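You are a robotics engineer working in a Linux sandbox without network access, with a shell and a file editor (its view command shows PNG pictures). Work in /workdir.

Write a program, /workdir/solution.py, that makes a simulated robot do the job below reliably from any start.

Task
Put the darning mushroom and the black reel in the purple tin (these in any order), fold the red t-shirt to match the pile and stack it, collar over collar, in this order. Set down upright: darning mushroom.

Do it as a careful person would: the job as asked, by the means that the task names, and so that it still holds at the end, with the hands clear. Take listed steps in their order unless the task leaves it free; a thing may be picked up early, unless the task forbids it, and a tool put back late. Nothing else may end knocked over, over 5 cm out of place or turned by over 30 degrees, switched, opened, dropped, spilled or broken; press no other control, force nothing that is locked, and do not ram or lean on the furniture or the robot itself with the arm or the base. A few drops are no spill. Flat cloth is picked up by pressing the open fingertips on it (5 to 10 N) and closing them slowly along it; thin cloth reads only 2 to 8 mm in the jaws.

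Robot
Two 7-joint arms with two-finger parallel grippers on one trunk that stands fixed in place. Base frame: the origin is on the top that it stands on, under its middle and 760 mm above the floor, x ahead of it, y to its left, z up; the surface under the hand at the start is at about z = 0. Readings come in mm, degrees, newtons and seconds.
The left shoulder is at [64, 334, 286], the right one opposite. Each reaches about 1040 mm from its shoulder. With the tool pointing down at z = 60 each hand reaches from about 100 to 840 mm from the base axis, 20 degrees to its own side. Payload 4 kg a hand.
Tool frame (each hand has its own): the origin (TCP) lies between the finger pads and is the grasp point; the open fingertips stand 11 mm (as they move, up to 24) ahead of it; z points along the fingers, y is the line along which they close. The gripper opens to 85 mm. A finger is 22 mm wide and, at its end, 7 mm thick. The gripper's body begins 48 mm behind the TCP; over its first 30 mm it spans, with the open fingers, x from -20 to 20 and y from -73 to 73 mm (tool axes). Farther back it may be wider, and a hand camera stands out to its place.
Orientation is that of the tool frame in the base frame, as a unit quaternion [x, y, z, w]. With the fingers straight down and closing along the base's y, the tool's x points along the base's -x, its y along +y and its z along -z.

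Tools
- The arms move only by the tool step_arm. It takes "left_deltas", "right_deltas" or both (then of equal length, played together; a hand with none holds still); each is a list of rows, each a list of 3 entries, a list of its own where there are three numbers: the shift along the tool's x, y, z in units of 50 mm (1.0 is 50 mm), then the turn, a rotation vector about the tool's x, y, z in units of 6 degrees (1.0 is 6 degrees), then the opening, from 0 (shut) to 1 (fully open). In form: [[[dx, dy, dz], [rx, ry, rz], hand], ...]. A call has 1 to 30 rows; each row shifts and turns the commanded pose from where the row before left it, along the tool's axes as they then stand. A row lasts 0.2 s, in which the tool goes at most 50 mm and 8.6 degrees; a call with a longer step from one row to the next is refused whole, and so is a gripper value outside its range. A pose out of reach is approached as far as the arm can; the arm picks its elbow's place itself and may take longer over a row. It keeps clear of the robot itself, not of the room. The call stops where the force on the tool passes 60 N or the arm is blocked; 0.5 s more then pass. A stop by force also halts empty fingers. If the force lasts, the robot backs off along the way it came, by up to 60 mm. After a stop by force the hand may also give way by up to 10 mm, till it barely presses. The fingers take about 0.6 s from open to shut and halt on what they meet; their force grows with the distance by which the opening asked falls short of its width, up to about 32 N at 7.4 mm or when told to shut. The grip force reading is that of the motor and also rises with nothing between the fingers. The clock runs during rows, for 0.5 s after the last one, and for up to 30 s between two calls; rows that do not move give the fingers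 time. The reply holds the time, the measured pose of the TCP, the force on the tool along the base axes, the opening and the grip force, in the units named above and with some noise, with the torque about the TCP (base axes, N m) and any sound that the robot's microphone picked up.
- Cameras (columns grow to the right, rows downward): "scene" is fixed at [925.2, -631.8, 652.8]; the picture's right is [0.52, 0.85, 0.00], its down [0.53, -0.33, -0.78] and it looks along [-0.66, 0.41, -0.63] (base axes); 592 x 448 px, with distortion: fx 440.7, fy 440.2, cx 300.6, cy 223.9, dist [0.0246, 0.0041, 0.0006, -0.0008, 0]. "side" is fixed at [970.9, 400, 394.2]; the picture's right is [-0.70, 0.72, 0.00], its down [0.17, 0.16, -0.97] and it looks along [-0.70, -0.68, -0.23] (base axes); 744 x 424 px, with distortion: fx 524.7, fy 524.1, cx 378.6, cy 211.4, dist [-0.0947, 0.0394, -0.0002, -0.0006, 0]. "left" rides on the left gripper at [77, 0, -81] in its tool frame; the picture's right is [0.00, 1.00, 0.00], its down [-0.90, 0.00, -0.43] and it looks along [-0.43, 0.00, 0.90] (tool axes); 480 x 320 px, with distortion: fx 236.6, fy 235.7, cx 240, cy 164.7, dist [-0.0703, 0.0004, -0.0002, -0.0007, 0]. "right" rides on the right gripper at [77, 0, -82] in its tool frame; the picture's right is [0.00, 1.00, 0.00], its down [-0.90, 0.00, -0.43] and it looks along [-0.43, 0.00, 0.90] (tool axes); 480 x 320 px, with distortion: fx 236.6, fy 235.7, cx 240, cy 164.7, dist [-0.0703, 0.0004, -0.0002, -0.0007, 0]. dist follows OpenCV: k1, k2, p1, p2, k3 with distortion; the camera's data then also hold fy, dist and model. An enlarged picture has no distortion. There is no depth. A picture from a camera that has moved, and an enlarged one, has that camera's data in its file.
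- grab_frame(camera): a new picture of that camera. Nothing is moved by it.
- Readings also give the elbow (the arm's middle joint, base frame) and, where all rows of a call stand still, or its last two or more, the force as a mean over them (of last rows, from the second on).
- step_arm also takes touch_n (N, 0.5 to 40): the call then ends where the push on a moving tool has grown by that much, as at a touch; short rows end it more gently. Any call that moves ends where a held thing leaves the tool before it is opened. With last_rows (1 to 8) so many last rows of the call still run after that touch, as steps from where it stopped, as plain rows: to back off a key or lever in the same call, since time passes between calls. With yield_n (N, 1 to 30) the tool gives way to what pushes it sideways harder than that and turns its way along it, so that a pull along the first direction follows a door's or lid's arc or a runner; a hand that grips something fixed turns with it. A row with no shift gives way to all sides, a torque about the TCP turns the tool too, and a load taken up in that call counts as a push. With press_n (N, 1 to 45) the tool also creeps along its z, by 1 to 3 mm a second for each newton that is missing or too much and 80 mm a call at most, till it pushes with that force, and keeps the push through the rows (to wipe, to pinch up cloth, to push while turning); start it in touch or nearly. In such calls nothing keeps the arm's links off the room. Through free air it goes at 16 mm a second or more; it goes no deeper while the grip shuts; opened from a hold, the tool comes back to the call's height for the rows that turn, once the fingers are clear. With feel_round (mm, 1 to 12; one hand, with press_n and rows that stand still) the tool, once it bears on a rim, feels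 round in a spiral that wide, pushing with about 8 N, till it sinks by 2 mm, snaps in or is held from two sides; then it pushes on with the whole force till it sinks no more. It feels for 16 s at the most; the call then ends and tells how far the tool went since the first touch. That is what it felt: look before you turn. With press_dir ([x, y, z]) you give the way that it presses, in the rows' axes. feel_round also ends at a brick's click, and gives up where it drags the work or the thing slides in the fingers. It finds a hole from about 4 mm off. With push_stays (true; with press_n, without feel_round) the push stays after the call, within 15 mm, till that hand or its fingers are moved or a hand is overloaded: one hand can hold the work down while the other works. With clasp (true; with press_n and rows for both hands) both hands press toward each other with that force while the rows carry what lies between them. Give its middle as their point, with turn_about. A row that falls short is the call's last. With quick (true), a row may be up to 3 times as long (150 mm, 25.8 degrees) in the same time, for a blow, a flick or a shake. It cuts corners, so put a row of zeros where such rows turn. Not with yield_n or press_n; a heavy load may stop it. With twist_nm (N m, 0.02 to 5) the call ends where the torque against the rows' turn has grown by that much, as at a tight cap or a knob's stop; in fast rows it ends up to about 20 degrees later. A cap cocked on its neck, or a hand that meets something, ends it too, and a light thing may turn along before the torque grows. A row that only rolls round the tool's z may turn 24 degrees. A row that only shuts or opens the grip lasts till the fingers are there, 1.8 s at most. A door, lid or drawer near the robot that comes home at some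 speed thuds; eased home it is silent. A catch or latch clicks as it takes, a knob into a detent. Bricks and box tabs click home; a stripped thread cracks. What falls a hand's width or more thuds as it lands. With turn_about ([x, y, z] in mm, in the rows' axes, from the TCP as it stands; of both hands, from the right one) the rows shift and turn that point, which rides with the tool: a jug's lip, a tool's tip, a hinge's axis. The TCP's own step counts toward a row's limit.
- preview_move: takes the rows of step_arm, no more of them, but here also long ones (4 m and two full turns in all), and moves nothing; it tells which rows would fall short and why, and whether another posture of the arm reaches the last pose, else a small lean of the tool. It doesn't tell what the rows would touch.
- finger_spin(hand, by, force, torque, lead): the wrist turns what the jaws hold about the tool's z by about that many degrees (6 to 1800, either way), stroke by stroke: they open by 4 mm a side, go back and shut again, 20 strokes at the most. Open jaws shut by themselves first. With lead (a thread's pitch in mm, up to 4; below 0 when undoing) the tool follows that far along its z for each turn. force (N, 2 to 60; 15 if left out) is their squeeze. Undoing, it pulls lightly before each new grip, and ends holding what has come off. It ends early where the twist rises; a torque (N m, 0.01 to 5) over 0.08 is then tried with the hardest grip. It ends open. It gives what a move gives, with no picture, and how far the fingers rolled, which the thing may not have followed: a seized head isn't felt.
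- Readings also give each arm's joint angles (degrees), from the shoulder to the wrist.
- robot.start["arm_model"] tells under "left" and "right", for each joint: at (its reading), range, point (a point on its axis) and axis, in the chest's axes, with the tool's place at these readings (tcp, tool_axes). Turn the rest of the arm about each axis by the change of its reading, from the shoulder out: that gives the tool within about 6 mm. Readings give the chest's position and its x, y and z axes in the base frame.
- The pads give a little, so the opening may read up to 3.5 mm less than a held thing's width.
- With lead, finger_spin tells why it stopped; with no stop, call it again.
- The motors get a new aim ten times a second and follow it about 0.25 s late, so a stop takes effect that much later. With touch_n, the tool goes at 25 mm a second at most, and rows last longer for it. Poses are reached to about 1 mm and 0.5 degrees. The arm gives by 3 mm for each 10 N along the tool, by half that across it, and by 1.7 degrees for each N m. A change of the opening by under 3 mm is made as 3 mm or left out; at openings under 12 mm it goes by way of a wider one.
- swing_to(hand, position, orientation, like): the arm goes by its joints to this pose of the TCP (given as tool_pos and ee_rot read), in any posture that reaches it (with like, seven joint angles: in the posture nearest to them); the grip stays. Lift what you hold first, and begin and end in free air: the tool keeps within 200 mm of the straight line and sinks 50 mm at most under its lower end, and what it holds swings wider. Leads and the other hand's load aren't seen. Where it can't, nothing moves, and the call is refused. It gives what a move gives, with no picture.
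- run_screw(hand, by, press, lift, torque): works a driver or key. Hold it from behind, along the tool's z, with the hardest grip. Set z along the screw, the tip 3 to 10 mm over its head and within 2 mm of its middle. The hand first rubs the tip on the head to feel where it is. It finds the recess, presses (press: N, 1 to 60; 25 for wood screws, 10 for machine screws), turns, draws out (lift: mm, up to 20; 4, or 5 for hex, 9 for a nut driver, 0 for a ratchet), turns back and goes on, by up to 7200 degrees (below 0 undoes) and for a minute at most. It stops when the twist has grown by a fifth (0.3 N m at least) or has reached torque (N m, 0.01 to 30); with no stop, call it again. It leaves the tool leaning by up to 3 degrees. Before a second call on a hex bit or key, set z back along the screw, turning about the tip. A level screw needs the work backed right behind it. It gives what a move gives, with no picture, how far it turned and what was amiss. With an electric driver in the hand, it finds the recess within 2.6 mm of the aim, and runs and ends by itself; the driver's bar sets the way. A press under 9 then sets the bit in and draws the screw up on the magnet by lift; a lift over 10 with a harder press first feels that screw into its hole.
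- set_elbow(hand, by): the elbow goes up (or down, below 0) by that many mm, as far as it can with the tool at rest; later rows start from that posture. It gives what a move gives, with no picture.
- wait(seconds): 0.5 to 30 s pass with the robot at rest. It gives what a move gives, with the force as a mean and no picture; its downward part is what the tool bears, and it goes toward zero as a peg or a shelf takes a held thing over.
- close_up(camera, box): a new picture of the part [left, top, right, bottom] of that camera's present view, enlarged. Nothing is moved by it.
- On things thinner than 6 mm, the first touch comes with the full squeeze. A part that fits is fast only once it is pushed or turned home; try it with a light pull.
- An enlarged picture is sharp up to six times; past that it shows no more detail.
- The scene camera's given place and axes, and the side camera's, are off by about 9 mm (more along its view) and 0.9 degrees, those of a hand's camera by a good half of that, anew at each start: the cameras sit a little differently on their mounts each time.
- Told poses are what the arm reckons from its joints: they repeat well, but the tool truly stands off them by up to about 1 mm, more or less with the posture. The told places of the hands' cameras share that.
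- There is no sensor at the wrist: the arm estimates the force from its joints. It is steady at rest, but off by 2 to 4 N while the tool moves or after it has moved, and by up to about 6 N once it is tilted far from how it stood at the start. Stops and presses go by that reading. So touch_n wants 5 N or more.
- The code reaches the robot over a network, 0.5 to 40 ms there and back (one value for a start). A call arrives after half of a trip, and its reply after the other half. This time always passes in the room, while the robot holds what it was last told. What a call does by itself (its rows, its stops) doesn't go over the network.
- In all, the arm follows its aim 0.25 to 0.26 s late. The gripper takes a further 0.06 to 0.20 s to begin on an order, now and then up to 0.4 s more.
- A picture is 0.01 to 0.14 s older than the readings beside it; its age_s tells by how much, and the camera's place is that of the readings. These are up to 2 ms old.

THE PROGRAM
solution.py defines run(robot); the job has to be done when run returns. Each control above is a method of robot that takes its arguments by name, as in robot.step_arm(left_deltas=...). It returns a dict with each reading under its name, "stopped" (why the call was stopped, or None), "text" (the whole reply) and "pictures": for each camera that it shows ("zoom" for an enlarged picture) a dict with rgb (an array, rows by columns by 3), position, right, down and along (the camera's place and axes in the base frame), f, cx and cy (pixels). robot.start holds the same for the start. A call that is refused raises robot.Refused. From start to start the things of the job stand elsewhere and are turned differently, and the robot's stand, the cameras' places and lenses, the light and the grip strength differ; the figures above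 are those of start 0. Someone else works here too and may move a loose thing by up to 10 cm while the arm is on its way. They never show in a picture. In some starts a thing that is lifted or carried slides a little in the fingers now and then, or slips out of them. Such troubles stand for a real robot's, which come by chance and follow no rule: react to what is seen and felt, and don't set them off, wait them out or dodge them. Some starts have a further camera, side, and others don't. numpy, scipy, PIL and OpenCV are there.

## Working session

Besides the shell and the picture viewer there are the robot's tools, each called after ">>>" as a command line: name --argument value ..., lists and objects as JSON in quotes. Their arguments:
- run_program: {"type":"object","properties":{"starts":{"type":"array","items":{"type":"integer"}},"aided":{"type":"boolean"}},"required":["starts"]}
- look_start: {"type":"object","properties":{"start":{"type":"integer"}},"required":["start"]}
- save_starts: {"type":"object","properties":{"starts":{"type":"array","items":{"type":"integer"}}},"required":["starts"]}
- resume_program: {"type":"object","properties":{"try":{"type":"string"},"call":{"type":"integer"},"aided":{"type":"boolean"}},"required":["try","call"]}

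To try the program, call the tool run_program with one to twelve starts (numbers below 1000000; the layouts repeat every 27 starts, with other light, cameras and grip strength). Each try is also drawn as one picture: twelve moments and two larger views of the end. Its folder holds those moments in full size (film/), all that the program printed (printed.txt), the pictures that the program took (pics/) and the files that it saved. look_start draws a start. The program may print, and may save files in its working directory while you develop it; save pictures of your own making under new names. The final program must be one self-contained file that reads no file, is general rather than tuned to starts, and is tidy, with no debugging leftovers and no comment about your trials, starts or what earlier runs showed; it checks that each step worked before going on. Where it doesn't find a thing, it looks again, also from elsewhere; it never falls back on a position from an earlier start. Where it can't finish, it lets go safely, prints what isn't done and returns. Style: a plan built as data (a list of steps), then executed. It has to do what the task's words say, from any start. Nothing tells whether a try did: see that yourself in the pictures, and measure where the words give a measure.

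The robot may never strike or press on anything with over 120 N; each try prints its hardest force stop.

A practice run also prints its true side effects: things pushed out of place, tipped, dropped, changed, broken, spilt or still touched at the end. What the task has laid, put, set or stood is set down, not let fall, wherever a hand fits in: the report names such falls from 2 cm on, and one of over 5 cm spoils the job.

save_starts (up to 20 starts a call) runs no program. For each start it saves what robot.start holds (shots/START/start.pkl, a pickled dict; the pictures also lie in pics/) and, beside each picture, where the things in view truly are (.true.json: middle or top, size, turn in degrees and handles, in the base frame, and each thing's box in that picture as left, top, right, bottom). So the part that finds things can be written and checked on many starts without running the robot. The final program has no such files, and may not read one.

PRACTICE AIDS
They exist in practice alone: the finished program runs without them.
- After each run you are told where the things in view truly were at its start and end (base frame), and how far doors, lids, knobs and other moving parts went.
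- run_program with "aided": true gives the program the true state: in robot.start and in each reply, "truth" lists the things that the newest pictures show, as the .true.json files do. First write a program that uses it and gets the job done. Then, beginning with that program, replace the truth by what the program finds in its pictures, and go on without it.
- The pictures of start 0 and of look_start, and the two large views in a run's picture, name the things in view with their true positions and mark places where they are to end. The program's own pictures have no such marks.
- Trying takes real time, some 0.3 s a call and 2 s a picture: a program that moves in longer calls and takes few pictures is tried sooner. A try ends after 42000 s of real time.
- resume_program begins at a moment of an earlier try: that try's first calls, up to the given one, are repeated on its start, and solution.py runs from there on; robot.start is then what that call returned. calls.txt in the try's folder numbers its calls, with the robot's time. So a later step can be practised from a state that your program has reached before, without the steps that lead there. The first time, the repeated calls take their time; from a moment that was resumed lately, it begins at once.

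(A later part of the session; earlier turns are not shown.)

```bash
cd /workdir; cat src/c_sight.py src/d_shirt.py
```

```text
# ---------------------------------------------------------------- sight

class View:
    """A picture with its camera; `hidden` marks the pixels that the robot itself covers."""

    def __init__(self, picture, gains=1.0):
        self.rgb = (picture["rgb"] * gains).astype(np.float32)
        self.position = np.array(picture["position"], float)
        self.axes = np.array([picture[name] for name in ("right", "down", "along")], float)
        self.focal = np.array([picture["f"], picture.get("fy", picture["f"])], float)
        self.centre = np.array([picture["cx"], picture["cy"]], float)
        self.lens = np.array(picture.get("dist") if picture.get("dist") is not None else np.zeros(5), float)
        self.hidden = np.zeros(self.rgb.shape[:2], np.uint8)

    def project(self, points):
        """Pixels of points, far outside the picture for those that the lens does not see."""
        local = (points - self.position) @ self.axes.T
        depth = np.maximum(local[..., 2], 1.0)
        x, y = local[..., 0] / depth, local[..., 1] / depth
        square = np.minimum(x * x + y * y, 2.5)
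        k1, k2, p1, p2, k3 = self.lens
        scale = 1 + square * (k1 + square * (k2 + square * k3))
        bent = np.stack([x * scale + 2 * p1 * x * y + p2 * (square + 2 * x * x),
                         y * scale + p1 * (square + 2 * y * y) + 2 * p2 * x * y], -1)
        return (bent * self.focal + self.centre).clip(-4000, 4000)

    def hide_balls(self, balls, radii):
        height, width = self.hidden.shape
        pixels = np.stack(np.meshgrid(np.arange(1.5, width, 4), np.arange(1.5, height, 4)), -1)
        matrix = np.array([[self.focal[0], 0, self.centre[0]], [0, self.focal[1], self.centre[1]], [0, 0, 1]])
        flat = cv2.undistortPoints(pixels.reshape(-1, 1, 2), matrix, self.lens)[:, 0]
        offsets = balls - self.position
        along = (unit(np.c_[flat, np.ones(len(flat))] @ self.axes) @ offsets.T).clip(0)
        covered = (dot(offsets, offsets) - along ** 2 < radii ** 2).any(1).reshape(pixels.shape[:2])
        self.hidden |= cv2.resize(covered.astype(np.uint8), (width, height), interpolation=cv2.INTER_NEAREST)

    def hide_fingers(self, pose):
        half, tip = pose[GAP] / 2, finger_length(pose[GAP])
        for side in (1, -1):
            corners = np.array([(x * width, side * y, z) for x in (1, -1) for width, y, z in (
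                (14, half - 3, tip + 4), (14, half + 12, tip + 4), (15, half - 3, tip - 42),
                (17, half + 24, tip - 36), (22, 0, -52), (22, 76, -45), (22, 76, -75), (22, 0, -75))])
            pixels = self.project(tcp_of(pose) + corners @ axes_of(pose).T)
            cv2.fillConvexPoly(self.hidden, cv2.convexHull(pixels.astype(np.int32)), 1)

    def from_above(self, sheet, z):
        """The picture laid on the level z, and where that level is in sight."""
        pixels = self.project(np.dstack([sheet.points, np.full(sheet.points.shape[:2], z)])).astype(np.float32)
        seen = cv2.remap(1 - self.hidden, pixels, None, cv2.INTER_NEAREST, borderValue=0) > 0
        return cv2.remap(self.rgb, pixels, None, cv2.INTER_LINEAR, borderMode=cv2.BORDER_REPLICATE), seen


def tints(rgb):
    """Log ratios red to green and green to blue, and the brightness."""
    smooth = cv2.GaussianBlur(rgb.astype(np.float32), (0, 0), 0.8) + 3
    log = np.log(smooth)
    return log[..., 0] - log[..., 1], log[..., 1] - log[..., 2], smooth.max(-1)


def between(value, low, high):
    return (value > low) & (value < high)


def white_gains(rgb):
    """Gains for red, green and blue that make the greyish parts of a picture grey."""
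    warm, yellow, bright = tints(rgb)
    greyish = between(warm, -0.16, 0.2) & between(yellow, -0.16, 0.24) & (bright > 45)
    return np.exp([-np.median(warm[greyish]), 0, np.median(yellow[greyish])]) if greyish.any() else 1.0


def is_red(rgb):
    warm, yellow, bright = tints(rgb)
    return (warm > 0.48) & between(yellow, -0.2, 0.46) & (bright > 24)


def is_purple(rgb):
    warm, yellow, _ = tints(rgb)
    return (warm > 0.15) & (yellow < -0.45)


def is_yellow(rgb):
    warm, yellow, bright = tints(rgb)
    return between(warm, -0.02, 0.25) & between(yellow, 0.5, 1.15) & (bright > 0.55 * np.median(bright))


def is_pale_wood(rgb):
    warm, yellow, bright = tints(rgb)
    return between(warm, 0.12, 0.42) & between(yellow, 0.1, 0.46) & (bright > 25)


def table_tops(rgb):
    """Masks of the two kinds of table top: brown wood and plain grey."""
    warm, yellow, bright = tints(rgb)
    wood = between(warm, 0.26, 0.8) & (yellow > 0.62)
    return wood, between(warm, -0.1, 0.22) & between(yellow, -0.12, 0.36) & (bright > 0.45 * np.median(bright))


def largest(mask):
    labels, count = ndimage.label(mask)
    return labels == 1 + np.bincount(labels.ravel())[1:].argmax() if count else mask


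def disc(radius):
    return cv2.getStructuringElement(cv2.MORPH_ELLIPSE, (2 * int(radius) + 1,) * 2)


def opened(mask, radius):
    return cv2.morphologyEx(mask.astype(np.uint8), cv2.MORPH_OPEN, disc(radius)) > 0


def closed(mask, radius):
    return cv2.morphologyEx(mask.astype(np.uint8), cv2.MORPH_CLOSE, disc(radius)) > 0


def silhouette(views, sheet, z, colour):
    """The largest shape of that colour on the level z; each view fills in what those before it do not see."""
    mask = np.zeros(sheet.points.shape[:2], bool)
    known = mask.copy()
    for view in views:
        rgb, seen = view.from_above(sheet, z)
        mask |= colour(rgb) & seen & ~known
        known |= seen
    return ndimage.binary_fill_holes(largest(opened(mask, 1))), known


def rectangle(sheet, mask):
    """The frame of the smallest rectangle round a mask, with its axis along the longer side, and its size."""
    centre, size, angle = cv2.minAreaRect(sheet.points[mask].astype(np.float32))
    return Frame(np.array(centre), toward(angle + 90 * (size[1] > size[0]))), np.array([max(size), min(size)])


def convex_hull(points):
    return cv2.convexHull(points.astype(np.float32))[:, 0]


def corners_of(frame, length, width):
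    return np.array([frame.at(u * length / 2, v * width / 2) for u, v in ((1, 1), (-1, 1), (-1, -1), (1, -1))])


class Eyes:
    """Takes pictures, and brings a hand's camera to where it sees well."""

    def __init__(self, robot, arms):
        self.robot, self.arms, self.planner = robot, arms, arms.planner
        self.fixed = [camera for camera in robot.start["pictures"] if camera not in HANDS]
        self.gains = {camera: white_gains(picture["rgb"]) for camera, picture in robot.start["pictures"].items()}
        self.mounts = {}
        for hand in HANDS:
            view, pose = View(robot.start["pictures"][hand]), arms.now(hand)
            self.mounts[hand] = (view.position - pose[:3]) @ axes_of(pose), view.axes @ axes_of(pose)

    def view(self, camera):
        return self.prepared(camera, self.robot.grab_frame(camera=camera)["pictures"][camera])

    def close_up(self, camera, view, points):
        """An enlarged picture of the part of a view that holds these points."""
        pixels, size = view.project(points), np.array(view.rgb.shape[1::-1])
        half = np.clip((np.ptp(pixels, axis=0) / size).max(), 1 / 6, 0.98) * size / 2
        middle = np.clip((pixels.min(0) + pixels.max(0)) / 2, half, size - half)
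        box = [int(value) for value in np.r_[middle - half, middle + half]]
        return self.prepared(camera, self.robot.close_up(camera=camera, box=box)["pictures"]["zoom"])

    def prepared(self, camera, picture):
        view = View(picture, self.gains[camera])
        for hand in HANDS:
            pose, first = self.arms.now(hand), len(HAND_BALLS) * (hand == camera)
            view.hide_balls(self.planner.balls(hand, pose)[first:], RADII[first:])
            if hand == camera:
                view.hide_fingers(moved(pose, gap=self.arms.gap(hand)))
        return view

    def vantages(self, hand, points, heights):
        """For each yaw, the cost and the pose that sees these points best."""
        (mount, lens), centre, now = self.mounts[hand], points.mean(0), self.arms.pose[hand]
        rays = np.array([np.r_[radius * toward(angle), -height] for height in heights
                         for radius in (0, 60, 130, 210, 300) for angle in np.arange(0, 360, 30 if radius else 360)])
        leans = unit(rays[:, :2]) * np.degrees(np.arctan2(norm(rays[:, :2]), -rays[:, 2]))[:, None]
        for yaw in self.planner.bearing(hand, centre) + np.arange(-105, 106, 15):
            tilts = leans + 13 * toward(yaw)
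            axes = tool_axes(yaw, tilts)
            aim = Aim(centre - rays - axes @ mount, yaw, max(now[GAP], 40), tilts, tilts)
            local = (points - centre + rays[:, None]) @ axes @ lens.T
            column, row = local[..., 0] / local[..., 2], local[..., 1] / local[..., 2]
            unseen = (np.abs(column) - 0.9).clip(0) + (-row - 0.62).clip(0) + (row - 0.14).clip(0)
            _, balls, cost = self.planner.options(hand, aim)
            cost += over(200 - norm(balls[..., :2] - self.planner.shoulder[other_hand(hand)][:2]).min(1), 50)
            cost = (cost + 80 * unseen.mean(1) + (norm(leans) / 22) ** 2
                    - rays[:, 2] / 150 + norm(aim.point - now[:3]) / 900 + abs(yaw - now[YAW]) / 200)
            yield cost.min(), hand, aim.pose(tilts, cost.argmin())

    def overlook(self, points, heights):
        """Moves the better hand over these points; gives the hand and its view."""
        _, hand, pose = min((option for hand in HANDS for option in self.vantages(hand, points, heights)),
                            key=lambda option: option[0])
        camera = pose[:3] + axes_of(pose) @ self.mounts[hand][0]
        sight = np.concatenate([points + share * (camera - points) for share in np.arange(0.2, 1, 0.1)])
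        with suppress(Shortfall):
            self.arms.travel({hand: pose}, sight=sight)
        return hand, self.view(hand)

    def search(self, colour, z, area):
        """The rough place of a coloured thing of about that area, from where the cameras are or from elsewhere."""
        sheet = Sheet((400, 0), 700, 5.0)
        places = itertools.product((350, 620), (0, -330, 330))
        for view in itertools.chain(map(self.view, self.fixed[:1] + list(HANDS)), (
                self.overlook(at_level(ring(np.array(place), 200), 0), (560,))[1] for place in places)):
            mask = silhouette([view], sheet, z, colour)[0]
            if sheet.area(mask) > 0.35 * area:
                return sheet.points[mask].mean(0)
        raise Trouble("a thing of the job is nowhere to be seen")

    def inspect(self, colour, z, area, expected, heights=(360, 440, 520, 600)):
        """The whole shape of a coloured thing from above: the hand that saw it, its view, the raster and the mask."""
        for attempt in range(4):
            centre = (expected.min(0) + expected.max(0)) / 2
            hand, view = self.overlook(at_level(expected + (30 + 15 * attempt) * unit(expected - centre), z), heights)
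            sheet = Sheet(centre, 440, 2.0)
            mask, known = silhouette([view], sheet, z, colour)
            if sheet.area(mask) < 0.3 * area:
                expected = ring(self.search(colour, z, area), 150)
            elif attempt == 3 or known[ndimage.binary_dilation(mask, iterations=4)].all():
                return hand, view, sheet, mask
            else:
                outline = sheet.outline(mask)
                expected = outline[::len(outline) // 14]
        raise Trouble("a thing of the job is nowhere to be seen")


def at_level(points, z):
    return np.c_[points, np.full(len(points), z)]


def ring(centre, radius, count=10):
    return centre + radius * toward(np.arange(count) * 360 / count)


# ---------------------------------------------------------------- the shirt

def mirrored(half):
    half = np.array(half, float)
    return np.r_[half, half[::-1] * [1, -1]]


# Landmarks of one half of the flat shirt: along it from the hem, and across from its middle.
HEM, ARMPIT, CUFF_FOOT, CUFF_TOP = (0, 158), (266, 160), (256, 200), (335, 248)
SHOULDER, NECK, NAPE = (392, 165), (440, 54), (423, 0)
PATTERN = mirrored([HEM, ARMPIT, CUFF_FOOT, CUFF_TOP, SHOULDER, NECK, (426, 28), NAPE])
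TUCKED_PATTERN = mirrored([(22, 150), (266, 154), (266, 182), (355, 186), (384, 160), (434, 54), (420, 28)])
PATTERN_SHEET = Sheet((200, 0), 520, 2.0)
SHIRT_AREA = PATTERN_SHEET.area(PATTERN_SHEET.fill(PATTERN))
SHIRT_MIDDLE = np.array([230.0, 0.0])
CORNERS = {(name, side): np.array(place, float) * [1, side]
           for name, place in (("hem", HEM), ("cuff", CUFF_TOP)) for side in (1, -1)}
CORNER_INWARD = {(name, side): unit(way) * [1, side]
                 for name, way in (("hem", (1, -1)), ("cuff", (-0.1, -1))) for side in (1, -1)}


class Lie:
    """A way for the shirt to lie: flat, or with all that is beyond a fold turned in, and its sleeves out or tucked."""

    def __init__(self, fold=None, side=1):
        sheet, self.folded = PATTERN_SHEET, fold is not None
        beyond = np.full(sheet.points.shape[:2], -np.inf)
        if self.folded:
            start, end = np.array(fold, float)
            beyond = Frame(start, unit(end - start)).local(sheet.points * [1, side])[..., 1]
        most, least = sheet.fill(PATTERN) & (beyond < 10), sheet.fill(TUCKED_PATTERN) & (beyond < -10)
        self.errors = np.maximum(sheet.distance(most), -sheet.distance(least)).clip(0, 30)
        self.middle = sheet.points[most].mean(0)
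        self.corners = [corner for corner, place in CORNERS.items() if sheet.read(beyond, place) < 45]

    def misfit(self, frame, points):
        return PATTERN_SHEET.read(self.errors, frame.local(points)).mean(-1) + 0.5 * self.folded


SHOULDER_FOLDS = [((along, 200), (along, -200)) for along in (320, 350, 385)]
SLANTING_FOLDS = [((0, -150), (325, 225)), ((0, -150), (190, 160)), ((0, 165), (430, 95))]
LIES = [Lie()] + [Lie(fold) for fold in SHOULDER_FOLDS] + [Lie(fold, side) for fold in SLANTING_FOLDS for side in (1, -1)]


@dataclass
class Tip:
    """A place on the cloth's outline; `share` is how much of the ground around it is cloth."""
    point: np.ndarray
    inward: np.ndarray
    share: float = 0.25


class Cloth:
    """The shirt as seen from above."""

    def __init__(self, sheet, mask):
        self.sheet, self.mask = sheet, mask
        self.points = sheet.points[mask]
        self.centre = self.points.mean(0)
        self.outline = sheet.outline(mask)
        self.spread = sheet.area(mask) / SHIRT_AREA
        self.distances = sheet.distance(mask)

    def distance(self, points):
        return self.sheet.read(self.distances, points)

    def tip_at(self, point, radius=35.0):
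        around = self.points[norm(self.points - point) < radius]
        return Tip(point, unit(around.mean(0) - point), len(around) * self.sheet.step ** 2 / (np.pi * radius ** 2))

    def tips(self):
        """The corners of the outline, the sharpest first."""
        around = disc(35 / self.sheet.step).astype(np.float32)
        share = self.sheet.read(cv2.filter2D(self.mask.astype(np.float32), -1, around / around.sum()), self.outline)
        tips = []
        for index in np.argsort(share):
            if (share[index] < 0.45 or not tips) and all(norm(self.outline[index] - tip.point) > 45 for tip in tips):
                tips.append(self.tip_at(self.outline[index]))
        return tips

    def fit(self, lie):
        """The misfit and the frame with which that lie explains the outline best."""
        points = self.outline[::max(1, len(self.outline) // 140)]

        def misfit(middle, angle):
            return lie.misfit(Frame(Frame(middle[..., None, :], toward(angle)).at(*-lie.middle), toward(angle)), points)

        middles = self.centre + list(itertools.product(np.arange(-24.0, 25, 8), repeat=2))
        angles = np.arange(0.0, 360, 5)
        costs = np.array([misfit(middles, angle) for angle in angles])
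        guesses = [np.r_[middles[costs[k].argmin()], angles[k]] for k in np.argsort(costs.min(1))[:2]]
        best = min((optimize.minimize(lambda p: misfit(p[:2], p[2]), guess, method="Nelder-Mead", options={
            "initial_simplex": guess + np.r_[np.zeros((1, 3)), np.diag([6.0, 6.0, 2.0])], "xatol": 0.3, "fatol": 1e-2})
            for guess in guesses), key=lambda fit: fit.fun)
        return best.fun, Frame(Frame(best.x[:2], toward(best.x[2])).at(*-lie.middle), toward(best.x[2]))

    def recognise(self):
        """The lie that explains the outline best and its frame, or None for both."""
        fits = [(*self.fit(lie), lie) for lie in LIES] if self.spread > 0.5 else []
        misfit, frame, lie = min(fits, key=lambda fit: fit[0], default=(np.inf, None, None))
        self.misfit = misfit
        return (lie, frame) if misfit < 9.5 else (None, None)

    def corners(self, lie, frame):
        """The tips that lie where the shirt has its corners."""
        found, tips = {}, self.tips()
        for corner in lie.corners:
            place, inward = frame.at(*CORNERS[corner]), frame.at(*CORNER_INWARD[corner]) - frame.origin
            near = [tip for tip in tips if norm(tip.point - place) < 62 and tip.inward @ inward > 0.5]
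            if near:
                found[corner] = min(near, key=lambda tip: norm(tip.point - place) + 200 * tip.share)
        return found


def neckline(view, nape, z, colour):
    """How clearly a close view shows the seam of a front neckline behind this frame, which points out of the neck."""
    sheet = Sheet(nape.at(-35), 130, 1.0)
    rgb, seen = view.from_above(sheet, z)
    light = cv2.GaussianBlur(np.log(rgb.sum(-1) + 9), (0, 0), 1.1)
    inside = sheet.distance(ndimage.binary_fill_holes(closed(colour(rgb), 3)) & seen) < -22

    def shifted(image, by):
        return cv2.warpAffine(image, np.c_[np.eye(2), -by[::-1]], image.shape, borderMode=cv2.BORDER_REPLICATE)

    normals, seams = toward(heading(-nape.axis) + np.arange(-50, 51, 25)), []
    for normal in normals:
        smooth = np.mean([shifted(light, along * left_of(normal)) for along in np.arange(-9, 10, 1.5)], 0)
        seam = np.minimum(shifted(smooth, 5 * normal), shifted(smooth, -5 * normal)) - smooth
        seams.append(ndimage.maximum_filter(seam * inside, 7))
    near = norm(sheet.points - nape.at(-50)) < 42
    arcs = ([shifted(seam, radius * (normal + nape.axis)) for seam, normal in zip(seams, normals)]
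            for radius in (38, 46, 55, 66))
    return max(np.sort(arc, 0)[1][near].max() for arc in arcs)
```

```bash
cd /workdir; cat src/e_desk.py src/f_tin.py
```

```text
# ---------------------------------------------------------------- the desk

PILE_TOP, PILE_EDGE, PILE_AREA, CLUTTER_HEIGHT = 51.0, 42.0, 40000.0, 70.0


class Desk:
    """The pile, with its axis from collar to bottom edge, and the free part of the table beside it."""

    def __init__(self, eyes):
        self.eyes = eyes
        self.pile = self.pile_size = None
        self.shirt_place = eyes.search(is_red, 20, 0.2 * SHIRT_AREA)
        views = [self.find_pile(ring(eyes.search(is_yellow, PILE_TOP, PILE_AREA), 160))]
        across = self.pile.local(self.shirt_place)[1]
        for along in (-40, -290):
            strip = corners_of(Frame(self.pile.at(along, across), self.pile.axis), 330, 660)
            views.append(eyes.overlook(at_level(strip, 0), (520, 600))[1])
        self.sheet = Sheet(self.pile.at(-150, across), 800, 4.0)
        free = self.free_ground(views)
        self.clearances = self.sheet.distance(~free & (self.overhang(self.sheet.points) < -10))
        self.places = self.sheet.points[::6, ::6][free[::6, ::6]]

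    def find_pile(self, expected):
        hand, view, sheet, mask = self.eyes.inspect(is_yellow, PILE_EDGE, PILE_AREA, expected)
        frame, size = rectangle(sheet, opened(mask, 3))
        if not 0.75 < size.prod() / PILE_AREA < 1.3:
            raise Trouble("the pile is not seen clearly")
        close = self.eyes.close_up(hand, view, at_level(corners_of(frame, *size + 30), PILE_TOP))
        light = np.log(close.from_above(sheet, PILE_TOP)[0].sum(-1) + 9.0)
        creases = np.abs(cv2.GaussianBlur(light, (0, 0), 1) - cv2.GaussianBlur(light, (0, 0), 5))
        along, across = np.moveaxis(frame.local(sheet.points), -1, 0)
        ends = [creases[between(size[0] / 2 - way * along, 18, 75) & (np.abs(across) < 60)].mean() for way in (1, -1)]
        self.pile, self.pile_size = Frame(frame.origin, frame.axis * np.sign(ends[1] - ends[0])), size
        return view

    def overhang(self, points):
        """How far points lie beyond the table, which is trusted only as far out as the pile's board reaches."""
        return dot(points - self.pile.origin, self.pile.axis) - (self.pile_size[0] / 2 + 20)

    def free_ground(self, views):
        sheet = self.sheet
        wood, plain, shirt = (np.zeros(sheet.points.shape[:2], bool) for _ in range(3))
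        for view in views:
            rgb, seen = view.from_above(sheet, 0)
            for mask, match in zip((wood, plain, shirt), (*table_tops(rgb), is_red(rgb))):
                mask |= match & seen
        shirt = sheet.distance(largest(opened(shirt, 2))) < 25
        blocked = sheet.fill(corners_of(self.pile, *self.pile_size + 44)) | (self.overhang(sheet.points) > 0)
        for centre, radius, _ in self.eyes.planner.columns:
            blocked |= norm(sheet.points - centre) < radius + 5
        plain = largest(opened(closed(plain, 1) & ~blocked, 3) | shirt)
        free = closed(opened(wood, 1) | plain, 3) & ~blocked
        labels = ndimage.label(~free)[0]
        specks = (np.bincount(labels.ravel()) * sheet.step ** 2 < 700)[labels]
        return largest(opened(free | specks, 12))

    def heights(self, points):
        return CLUTTER_HEIGHT * (self.sheet.read(self.clearances, points) < 25)

    def crowding(self, points, overhang=0.0):
        """A cost for cloth at these places."""
        return over(18 - self.sheet.read(self.clearances, points), 12) + over(self.overhang(points) - overhang, 12)


# ---------------------------------------------------------------- the tin

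BOARD_TOP, TIN_FLOOR, TIN_RIM, TIN_SIZE = 9.0, 13.0, 45.0, np.array([150.0, 100.0])


MATCH, SLOT, HOVER = 0.58, 31.0, 47.0
MUSHROOM_PROFILE = ((0, 26), (6, 27), (15, 10), (64, 11))
REEL_RINGS = ((0, 2, 4, 5, 6.5, 9.5, 11.5, 12.5), (-0.7, -0.55, 0.9, 0.6, -0.3, -0.3, 0.8, 0.85))


def find_mushroom(view, near, radius, base):
    """Its place, by the outline that it has in this view when it stands, and the match from 0 to 1."""
    sheet, patch, place = Sheet(near, radius + 70, 1.5), Sheet((0, 0), 120, 1.5), near
    rgb, seen = view.from_above(sheet, base)
    evidence = opened(is_pale_wood(rgb) & seen, 3).astype(np.float32)
    for reach in (radius, 15):
        eye = view.position - np.r_[place, base]
        rims = [(ring(np.zeros(2), r, 16) * eye[2] - eye[:2] * h) / (eye[2] - h) for h, r in MUSHROOM_PROFILE]
        solid = np.any([patch.fill(convex_hull(np.r_[a, b])) for a, b in zip(rims, rims[1:])], 0)
        around = between(patch.distance(solid), 4, 15)
        score = cv2.filter2D(evidence, -1, (solid / solid.sum() - 2 * around / around.sum()).astype(np.float32))
        score[norm(sheet.points - place) > reach] = -1
        place = sheet.points[score > score.max() - 0.02].mean(0)
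    return place, score.max()


def find_reel(view, near, radius, base):
    """Its place, by the light and dark rings on its top, and the match from 0 to 1."""
    sheet, radii = Sheet(near, radius + 15, 0.75), norm(Sheet((0, 0), 12.75, 0.75).points)
    rgb, seen = view.from_above(sheet, base + 40)
    light, (warm, yellow, _) = np.log(rgb.sum(-1) + 9), tints(rgb)
    weights = (radii < 12.5) / np.maximum(radii, 2)
    weights /= weights.sum()
    rings = np.interp(radii, *REEL_RINGS)
    rings -= (weights * rings).sum()

    def mean(image, factor=1.0):
        return cv2.filter2D(image.astype(np.float32), -1, (weights * factor).astype(np.float32))

    score = mean(light, rings) / np.sqrt((mean(light ** 2) - mean(light) ** 2 + 0.01) * (weights * rings ** 2).sum())
    score[(norm(sheet.points - near) > radius) | (mean(seen) < 0.6) | (mean(np.hypot(warm, yellow)) > 0.35)] = 0
    return sheet.points.reshape(-1, 2)[score.argmax()], score.max()


@dataclass(frozen=True)
class Thing:
    """A round thing that stands upright; its profile lists (height, radius) from the foot up."""
    name: str
    find: object
    profile: tuple
    grip_height: float
    grip_width: float

    def obstacles(self, place, base):
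        return [(place, radius, base + height) for height, radius in self.profile[1:]]


MUSHROOM = Thing("darning mushroom", find_mushroom, MUSHROOM_PROFILE, 50, 21)
REEL = Thing("black reel", find_reel, ((0, 13), (40, 13)), 33, 25)


class Tin:
    """Puts things into the purple tin."""

    def __init__(self, eyes):
        self.eyes, self.arms, self.planner = eyes, eyes.arms, eyes.planner
        self.frame = Frame(eyes.search(is_purple, TIN_RIM, TIN_SIZE.prod()), np.array([1.0, 0.0]))
        self.places = {}

    def level(self, place):
        return TIN_FLOOR if (np.abs(self.frame.local(place)) < TIN_SIZE / 2 - 8).all() else BOARD_TOP

    def track(self, view):
        """Fits the tin's rim to a view that may show only a part of it; tells whether it shows enough."""
        sheet = Sheet(self.frame.origin, 220, 2.0)
        rgb, seen = view.from_above(sheet, TIN_RIM)
        purple = is_purple(rgb) & seen
        if sheet.area(purple) < 0.09 * TIN_SIZE.prod():
            return False
        outside = seen & ~ndimage.binary_fill_holes(purple) & ~is_pale_wood(rgb)
        evidence, patch, fits = (purple - 0.5 * outside).astype(np.float32), Sheet((0, 0), 120, 2.0), []
        eye = view.position - np.r_[self.frame.origin, BOARD_TOP]
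        for angle in heading(self.frame.axis) + np.arange(-90, 90, 3):
            rim = corners_of(Frame(np.zeros(2), toward(angle)), *TIN_SIZE)
            foot = 0.96 * rim + (eye[:2] - rim) * (TIN_RIM - BOARD_TOP) / eye[2]
            solid = patch.fill(convex_hull(np.r_[rim, foot]))
            score = cv2.filter2D(evidence, -1, solid.astype(np.float32))
            score -= 3 * norm(sheet.points - self.frame.origin).clip(0, 60)
            fits.append((score.max(), Frame(sheet.points[score > score.max() - 3].mean(0), toward(angle))))
        self.frame = max(fits, key=lambda fit: fit[0])[1]
        return True

    def locate(self, thing, view, near, radius):
        """Notes the thing's place if this view shows it standing; tells whether it does."""
        place, match = thing.find(view, near, radius, self.level(near))
        if match > MATCH:
            self.places[thing] = thing.find(view, place, 15, self.level(place))[0]
        return match > MATCH

    def look_closely(self, thing, hand, view, others=()):
        """Enlarges the likeliest part of a view, and then the other parts, till one shows the thing."""
        spots = [thing.find(view, self.frame.origin, 290, BOARD_TOP)[0], *others]
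        return any(self.locate(thing, self.eyes.close_up(hand, view, at_level(ring(spot, 100), BOARD_TOP)), spot, 150)
                   for spot in spots)

    def look_for(self, thing):
        """Finds the tin and a thing in or around it, from above and then from other sides."""
        for shift in np.r_[np.zeros((1, 2)), ring(np.zeros(2), 150, 4)]:
            centre = (self.places.get(thing, self.frame.origin) + self.frame.origin) / 2 + shift
            hand, view = self.eyes.overlook(at_level(ring(centre, 180), BOARD_TOP), (420, 480))
            if not self.track(view):
                self.frame = Frame(self.eyes.search(is_purple, TIN_RIM, TIN_SIZE.prod()), self.frame.axis)
            elif self.look_closely(thing, hand, view, ring(self.frame.origin, 140, 5)):
                self.look_closely(REEL if thing == MUSHROOM else MUSHROOM, hand, view)
                return
        raise Trouble(f"the {thing.name} is not to be seen standing")

    def target(self, thing):
        """Its half of the tin, or the half that the other thing leaves free."""
        inside = [place for other, place in self.places.items() if other != thing and self.level(place) == TIN_FLOOR]
        halves = [self.frame.at(way * SLOT) for way in (1, -1)]
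        if inside:
            return max(halves, key=lambda half: norm(half - inside[0]))
        return min(halves, key=lambda half: self.planner.reach_of_either(half))

    def grasp_options(self, hand, thing, place, base, yaw, leans):
        """Costs of holding the thing there with the hand leaning about its closing line, and the aim."""
        tilts = leans[:, None] * toward(yaw)
        axes = tool_axes(yaw, tilts)
        centre = np.r_[place, base + thing.grip_height]
        aim = Aim(centre + FINGERTIP * axes[..., 2], yaw, thing.grip_width + 28, tilts=tilts)
        half = aim.gap / 2
        fingers = centre + np.array([(x, side * y, z) for x in (-13, 13) for side in (1, -1) for y, z in (
            (half + 7, 22), (half + 12, 0), (half + 24, -20), (66, -45), (73, -70))]) @ axes.transpose(0, 2, 1)
        rim = corners_of(self.frame, *TIN_SIZE)
        obstacles = [(a + share * (b - a), 4, TIN_RIM) for a, b in zip(rim, np.roll(rim, 1, 0))
                     for share in np.arange(0, 1, 0.1)]
        for other, spot in self.places.items():
            obstacles += other.obstacles(spot, self.level(spot)) if other != thing else []
        room = np.min([np.hypot((norm(fingers[..., :2] - spot) - radius).clip(0), (fingers[..., 2] - top).clip(0))
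                       for spot, radius, top in obstacles], (0, 2))
        raised = replace(aim, point=aim.point + [0, 0, 70])
        return (np.maximum(self.planner.options(hand, aim)[2], self.planner.options(hand, raised)[2])
                + over(14 - room, 6)), aim

    def plan(self, thing, hands):
        """The hand and its poses for taking the thing and for setting it down, with the same lean."""
        leans, best = np.arange(-48.0, 49, 6), None
        place, target = self.places[thing], self.target(thing)
        for hand in hands:
            yaws = self.planner.bearing(hand, place) + np.arange(-150, 151, 15)
            picks = [self.grasp_options(hand, thing, place, self.level(place), yaw, leans) for yaw in yaws]
            puts = [self.grasp_options(hand, thing, target, TIN_FLOOR, yaw, leans) for yaw in yaws]
            for (pick_cost, pick), (put_cost, put) in itertools.product(picks, puts):
                cost = (pick_cost + put_cost + abs(put.yaw - pick.yaw) / 120
                        + abs(pick.yaw - self.arms.pose[hand][YAW]) / 300)
                if best is None or cost.min() < best[0]:
                    best = cost.min(), hand, *(aim.pose(aim.tilts, cost.argmin()) for aim in (pick, put))
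        if best[0] > 4 * FEASIBLE:
            raise Trouble(f"no hand can get at the {thing.name}")
        return best[1:]

    def approach(self, thing):
        """Hovers just over the thing until a last look finds it under the fingers."""
        for _ in range(3):
            planned = self.places[thing]
            hand, pick, put = self.plan(thing, HANDS)
            self.arms.travel({hand: moved(pick, up=HOVER)}, later=[{hand: pick}, {hand: put}])
            if not self.locate(thing, self.eyes.view(hand), planned, 70):
                break
            if norm(self.places[thing] - planned) < 18:
                return hand, moved(pick, self.places[thing] - planned), put
        raise Trouble(f"the {thing.name} is not where it was seen")

    def check_hold(self, hand, thing):
        if abs(self.arms.gap(hand) - thing.grip_width) > 8:
            raise Trouble(f"the {thing.name} is not in the fingers")

    def is_stowed(self, thing):
        return thing in self.places and self.level(self.places[thing]) == TIN_FLOOR

    def pick_up(self, thing, hand, pick):
        arms = self.arms
        arms.move({hand: moved(pick, up=HOVER)}, {hand: moved(pick, up=12)}, {hand: pick}, step=25)
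        if abs(arms.gap(hand) - pick[GAP]) > 3 or norm(arms.force(hand)) > 15:
            arms.shift([hand], up=HOVER + 20)
            raise Trouble(f"a finger has met the {thing.name}")
        arms.shift([hand], gap=thing.grip_width + 6)
        arms.shift([hand], gap=0)
        self.check_hold(hand, thing)

    def set_down(self, thing, hand, put):
        """Carries the held thing low over the rim and stands it on the floor of the tin, wherever that now is."""
        arms, target, clear = self.arms, self.target(thing), TIN_RIM + 14 - TIN_FLOOR
        arms.move({hand: moved(arms.pose[hand], up=clear + 4)}, {hand: moved(put, up=clear)}, step=22)
        self.check_hold(hand, thing)
        if not self.track(self.eyes.view(hand)):
            arms.carry([{hand: moved(put, up=clear + 130)}])
            if not self.track(self.eyes.view(hand)):
                raise Trouble("the tin is out of sight")
        put = moved(put, self.target(thing) - target)
        arms.move({hand: moved(put, up=clear)}, {hand: moved(put, up=12)}, step=15)
        arms.move({hand: moved(put, up=-14)}, step=3, touch_n=5)
        arms.shift([hand], gap=thing.grip_width + 14, rows=3)
        arms.shift([hand], up=90, step=25)

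    def stow(self, thing):
        self.look_for(thing)
        if not self.is_stowed(thing):
            hand, pick, put = self.approach(thing)
            self.pick_up(thing, hand, pick)
            self.set_down(thing, hand, moved(put, gap=0))
            if not self.locate(thing, self.eyes.view(hand), self.target(thing), 40):
                self.look_for(thing)
        if not self.is_stowed(thing):
            raise Trouble(f"the {thing.name} is not seen standing in the tin")
```

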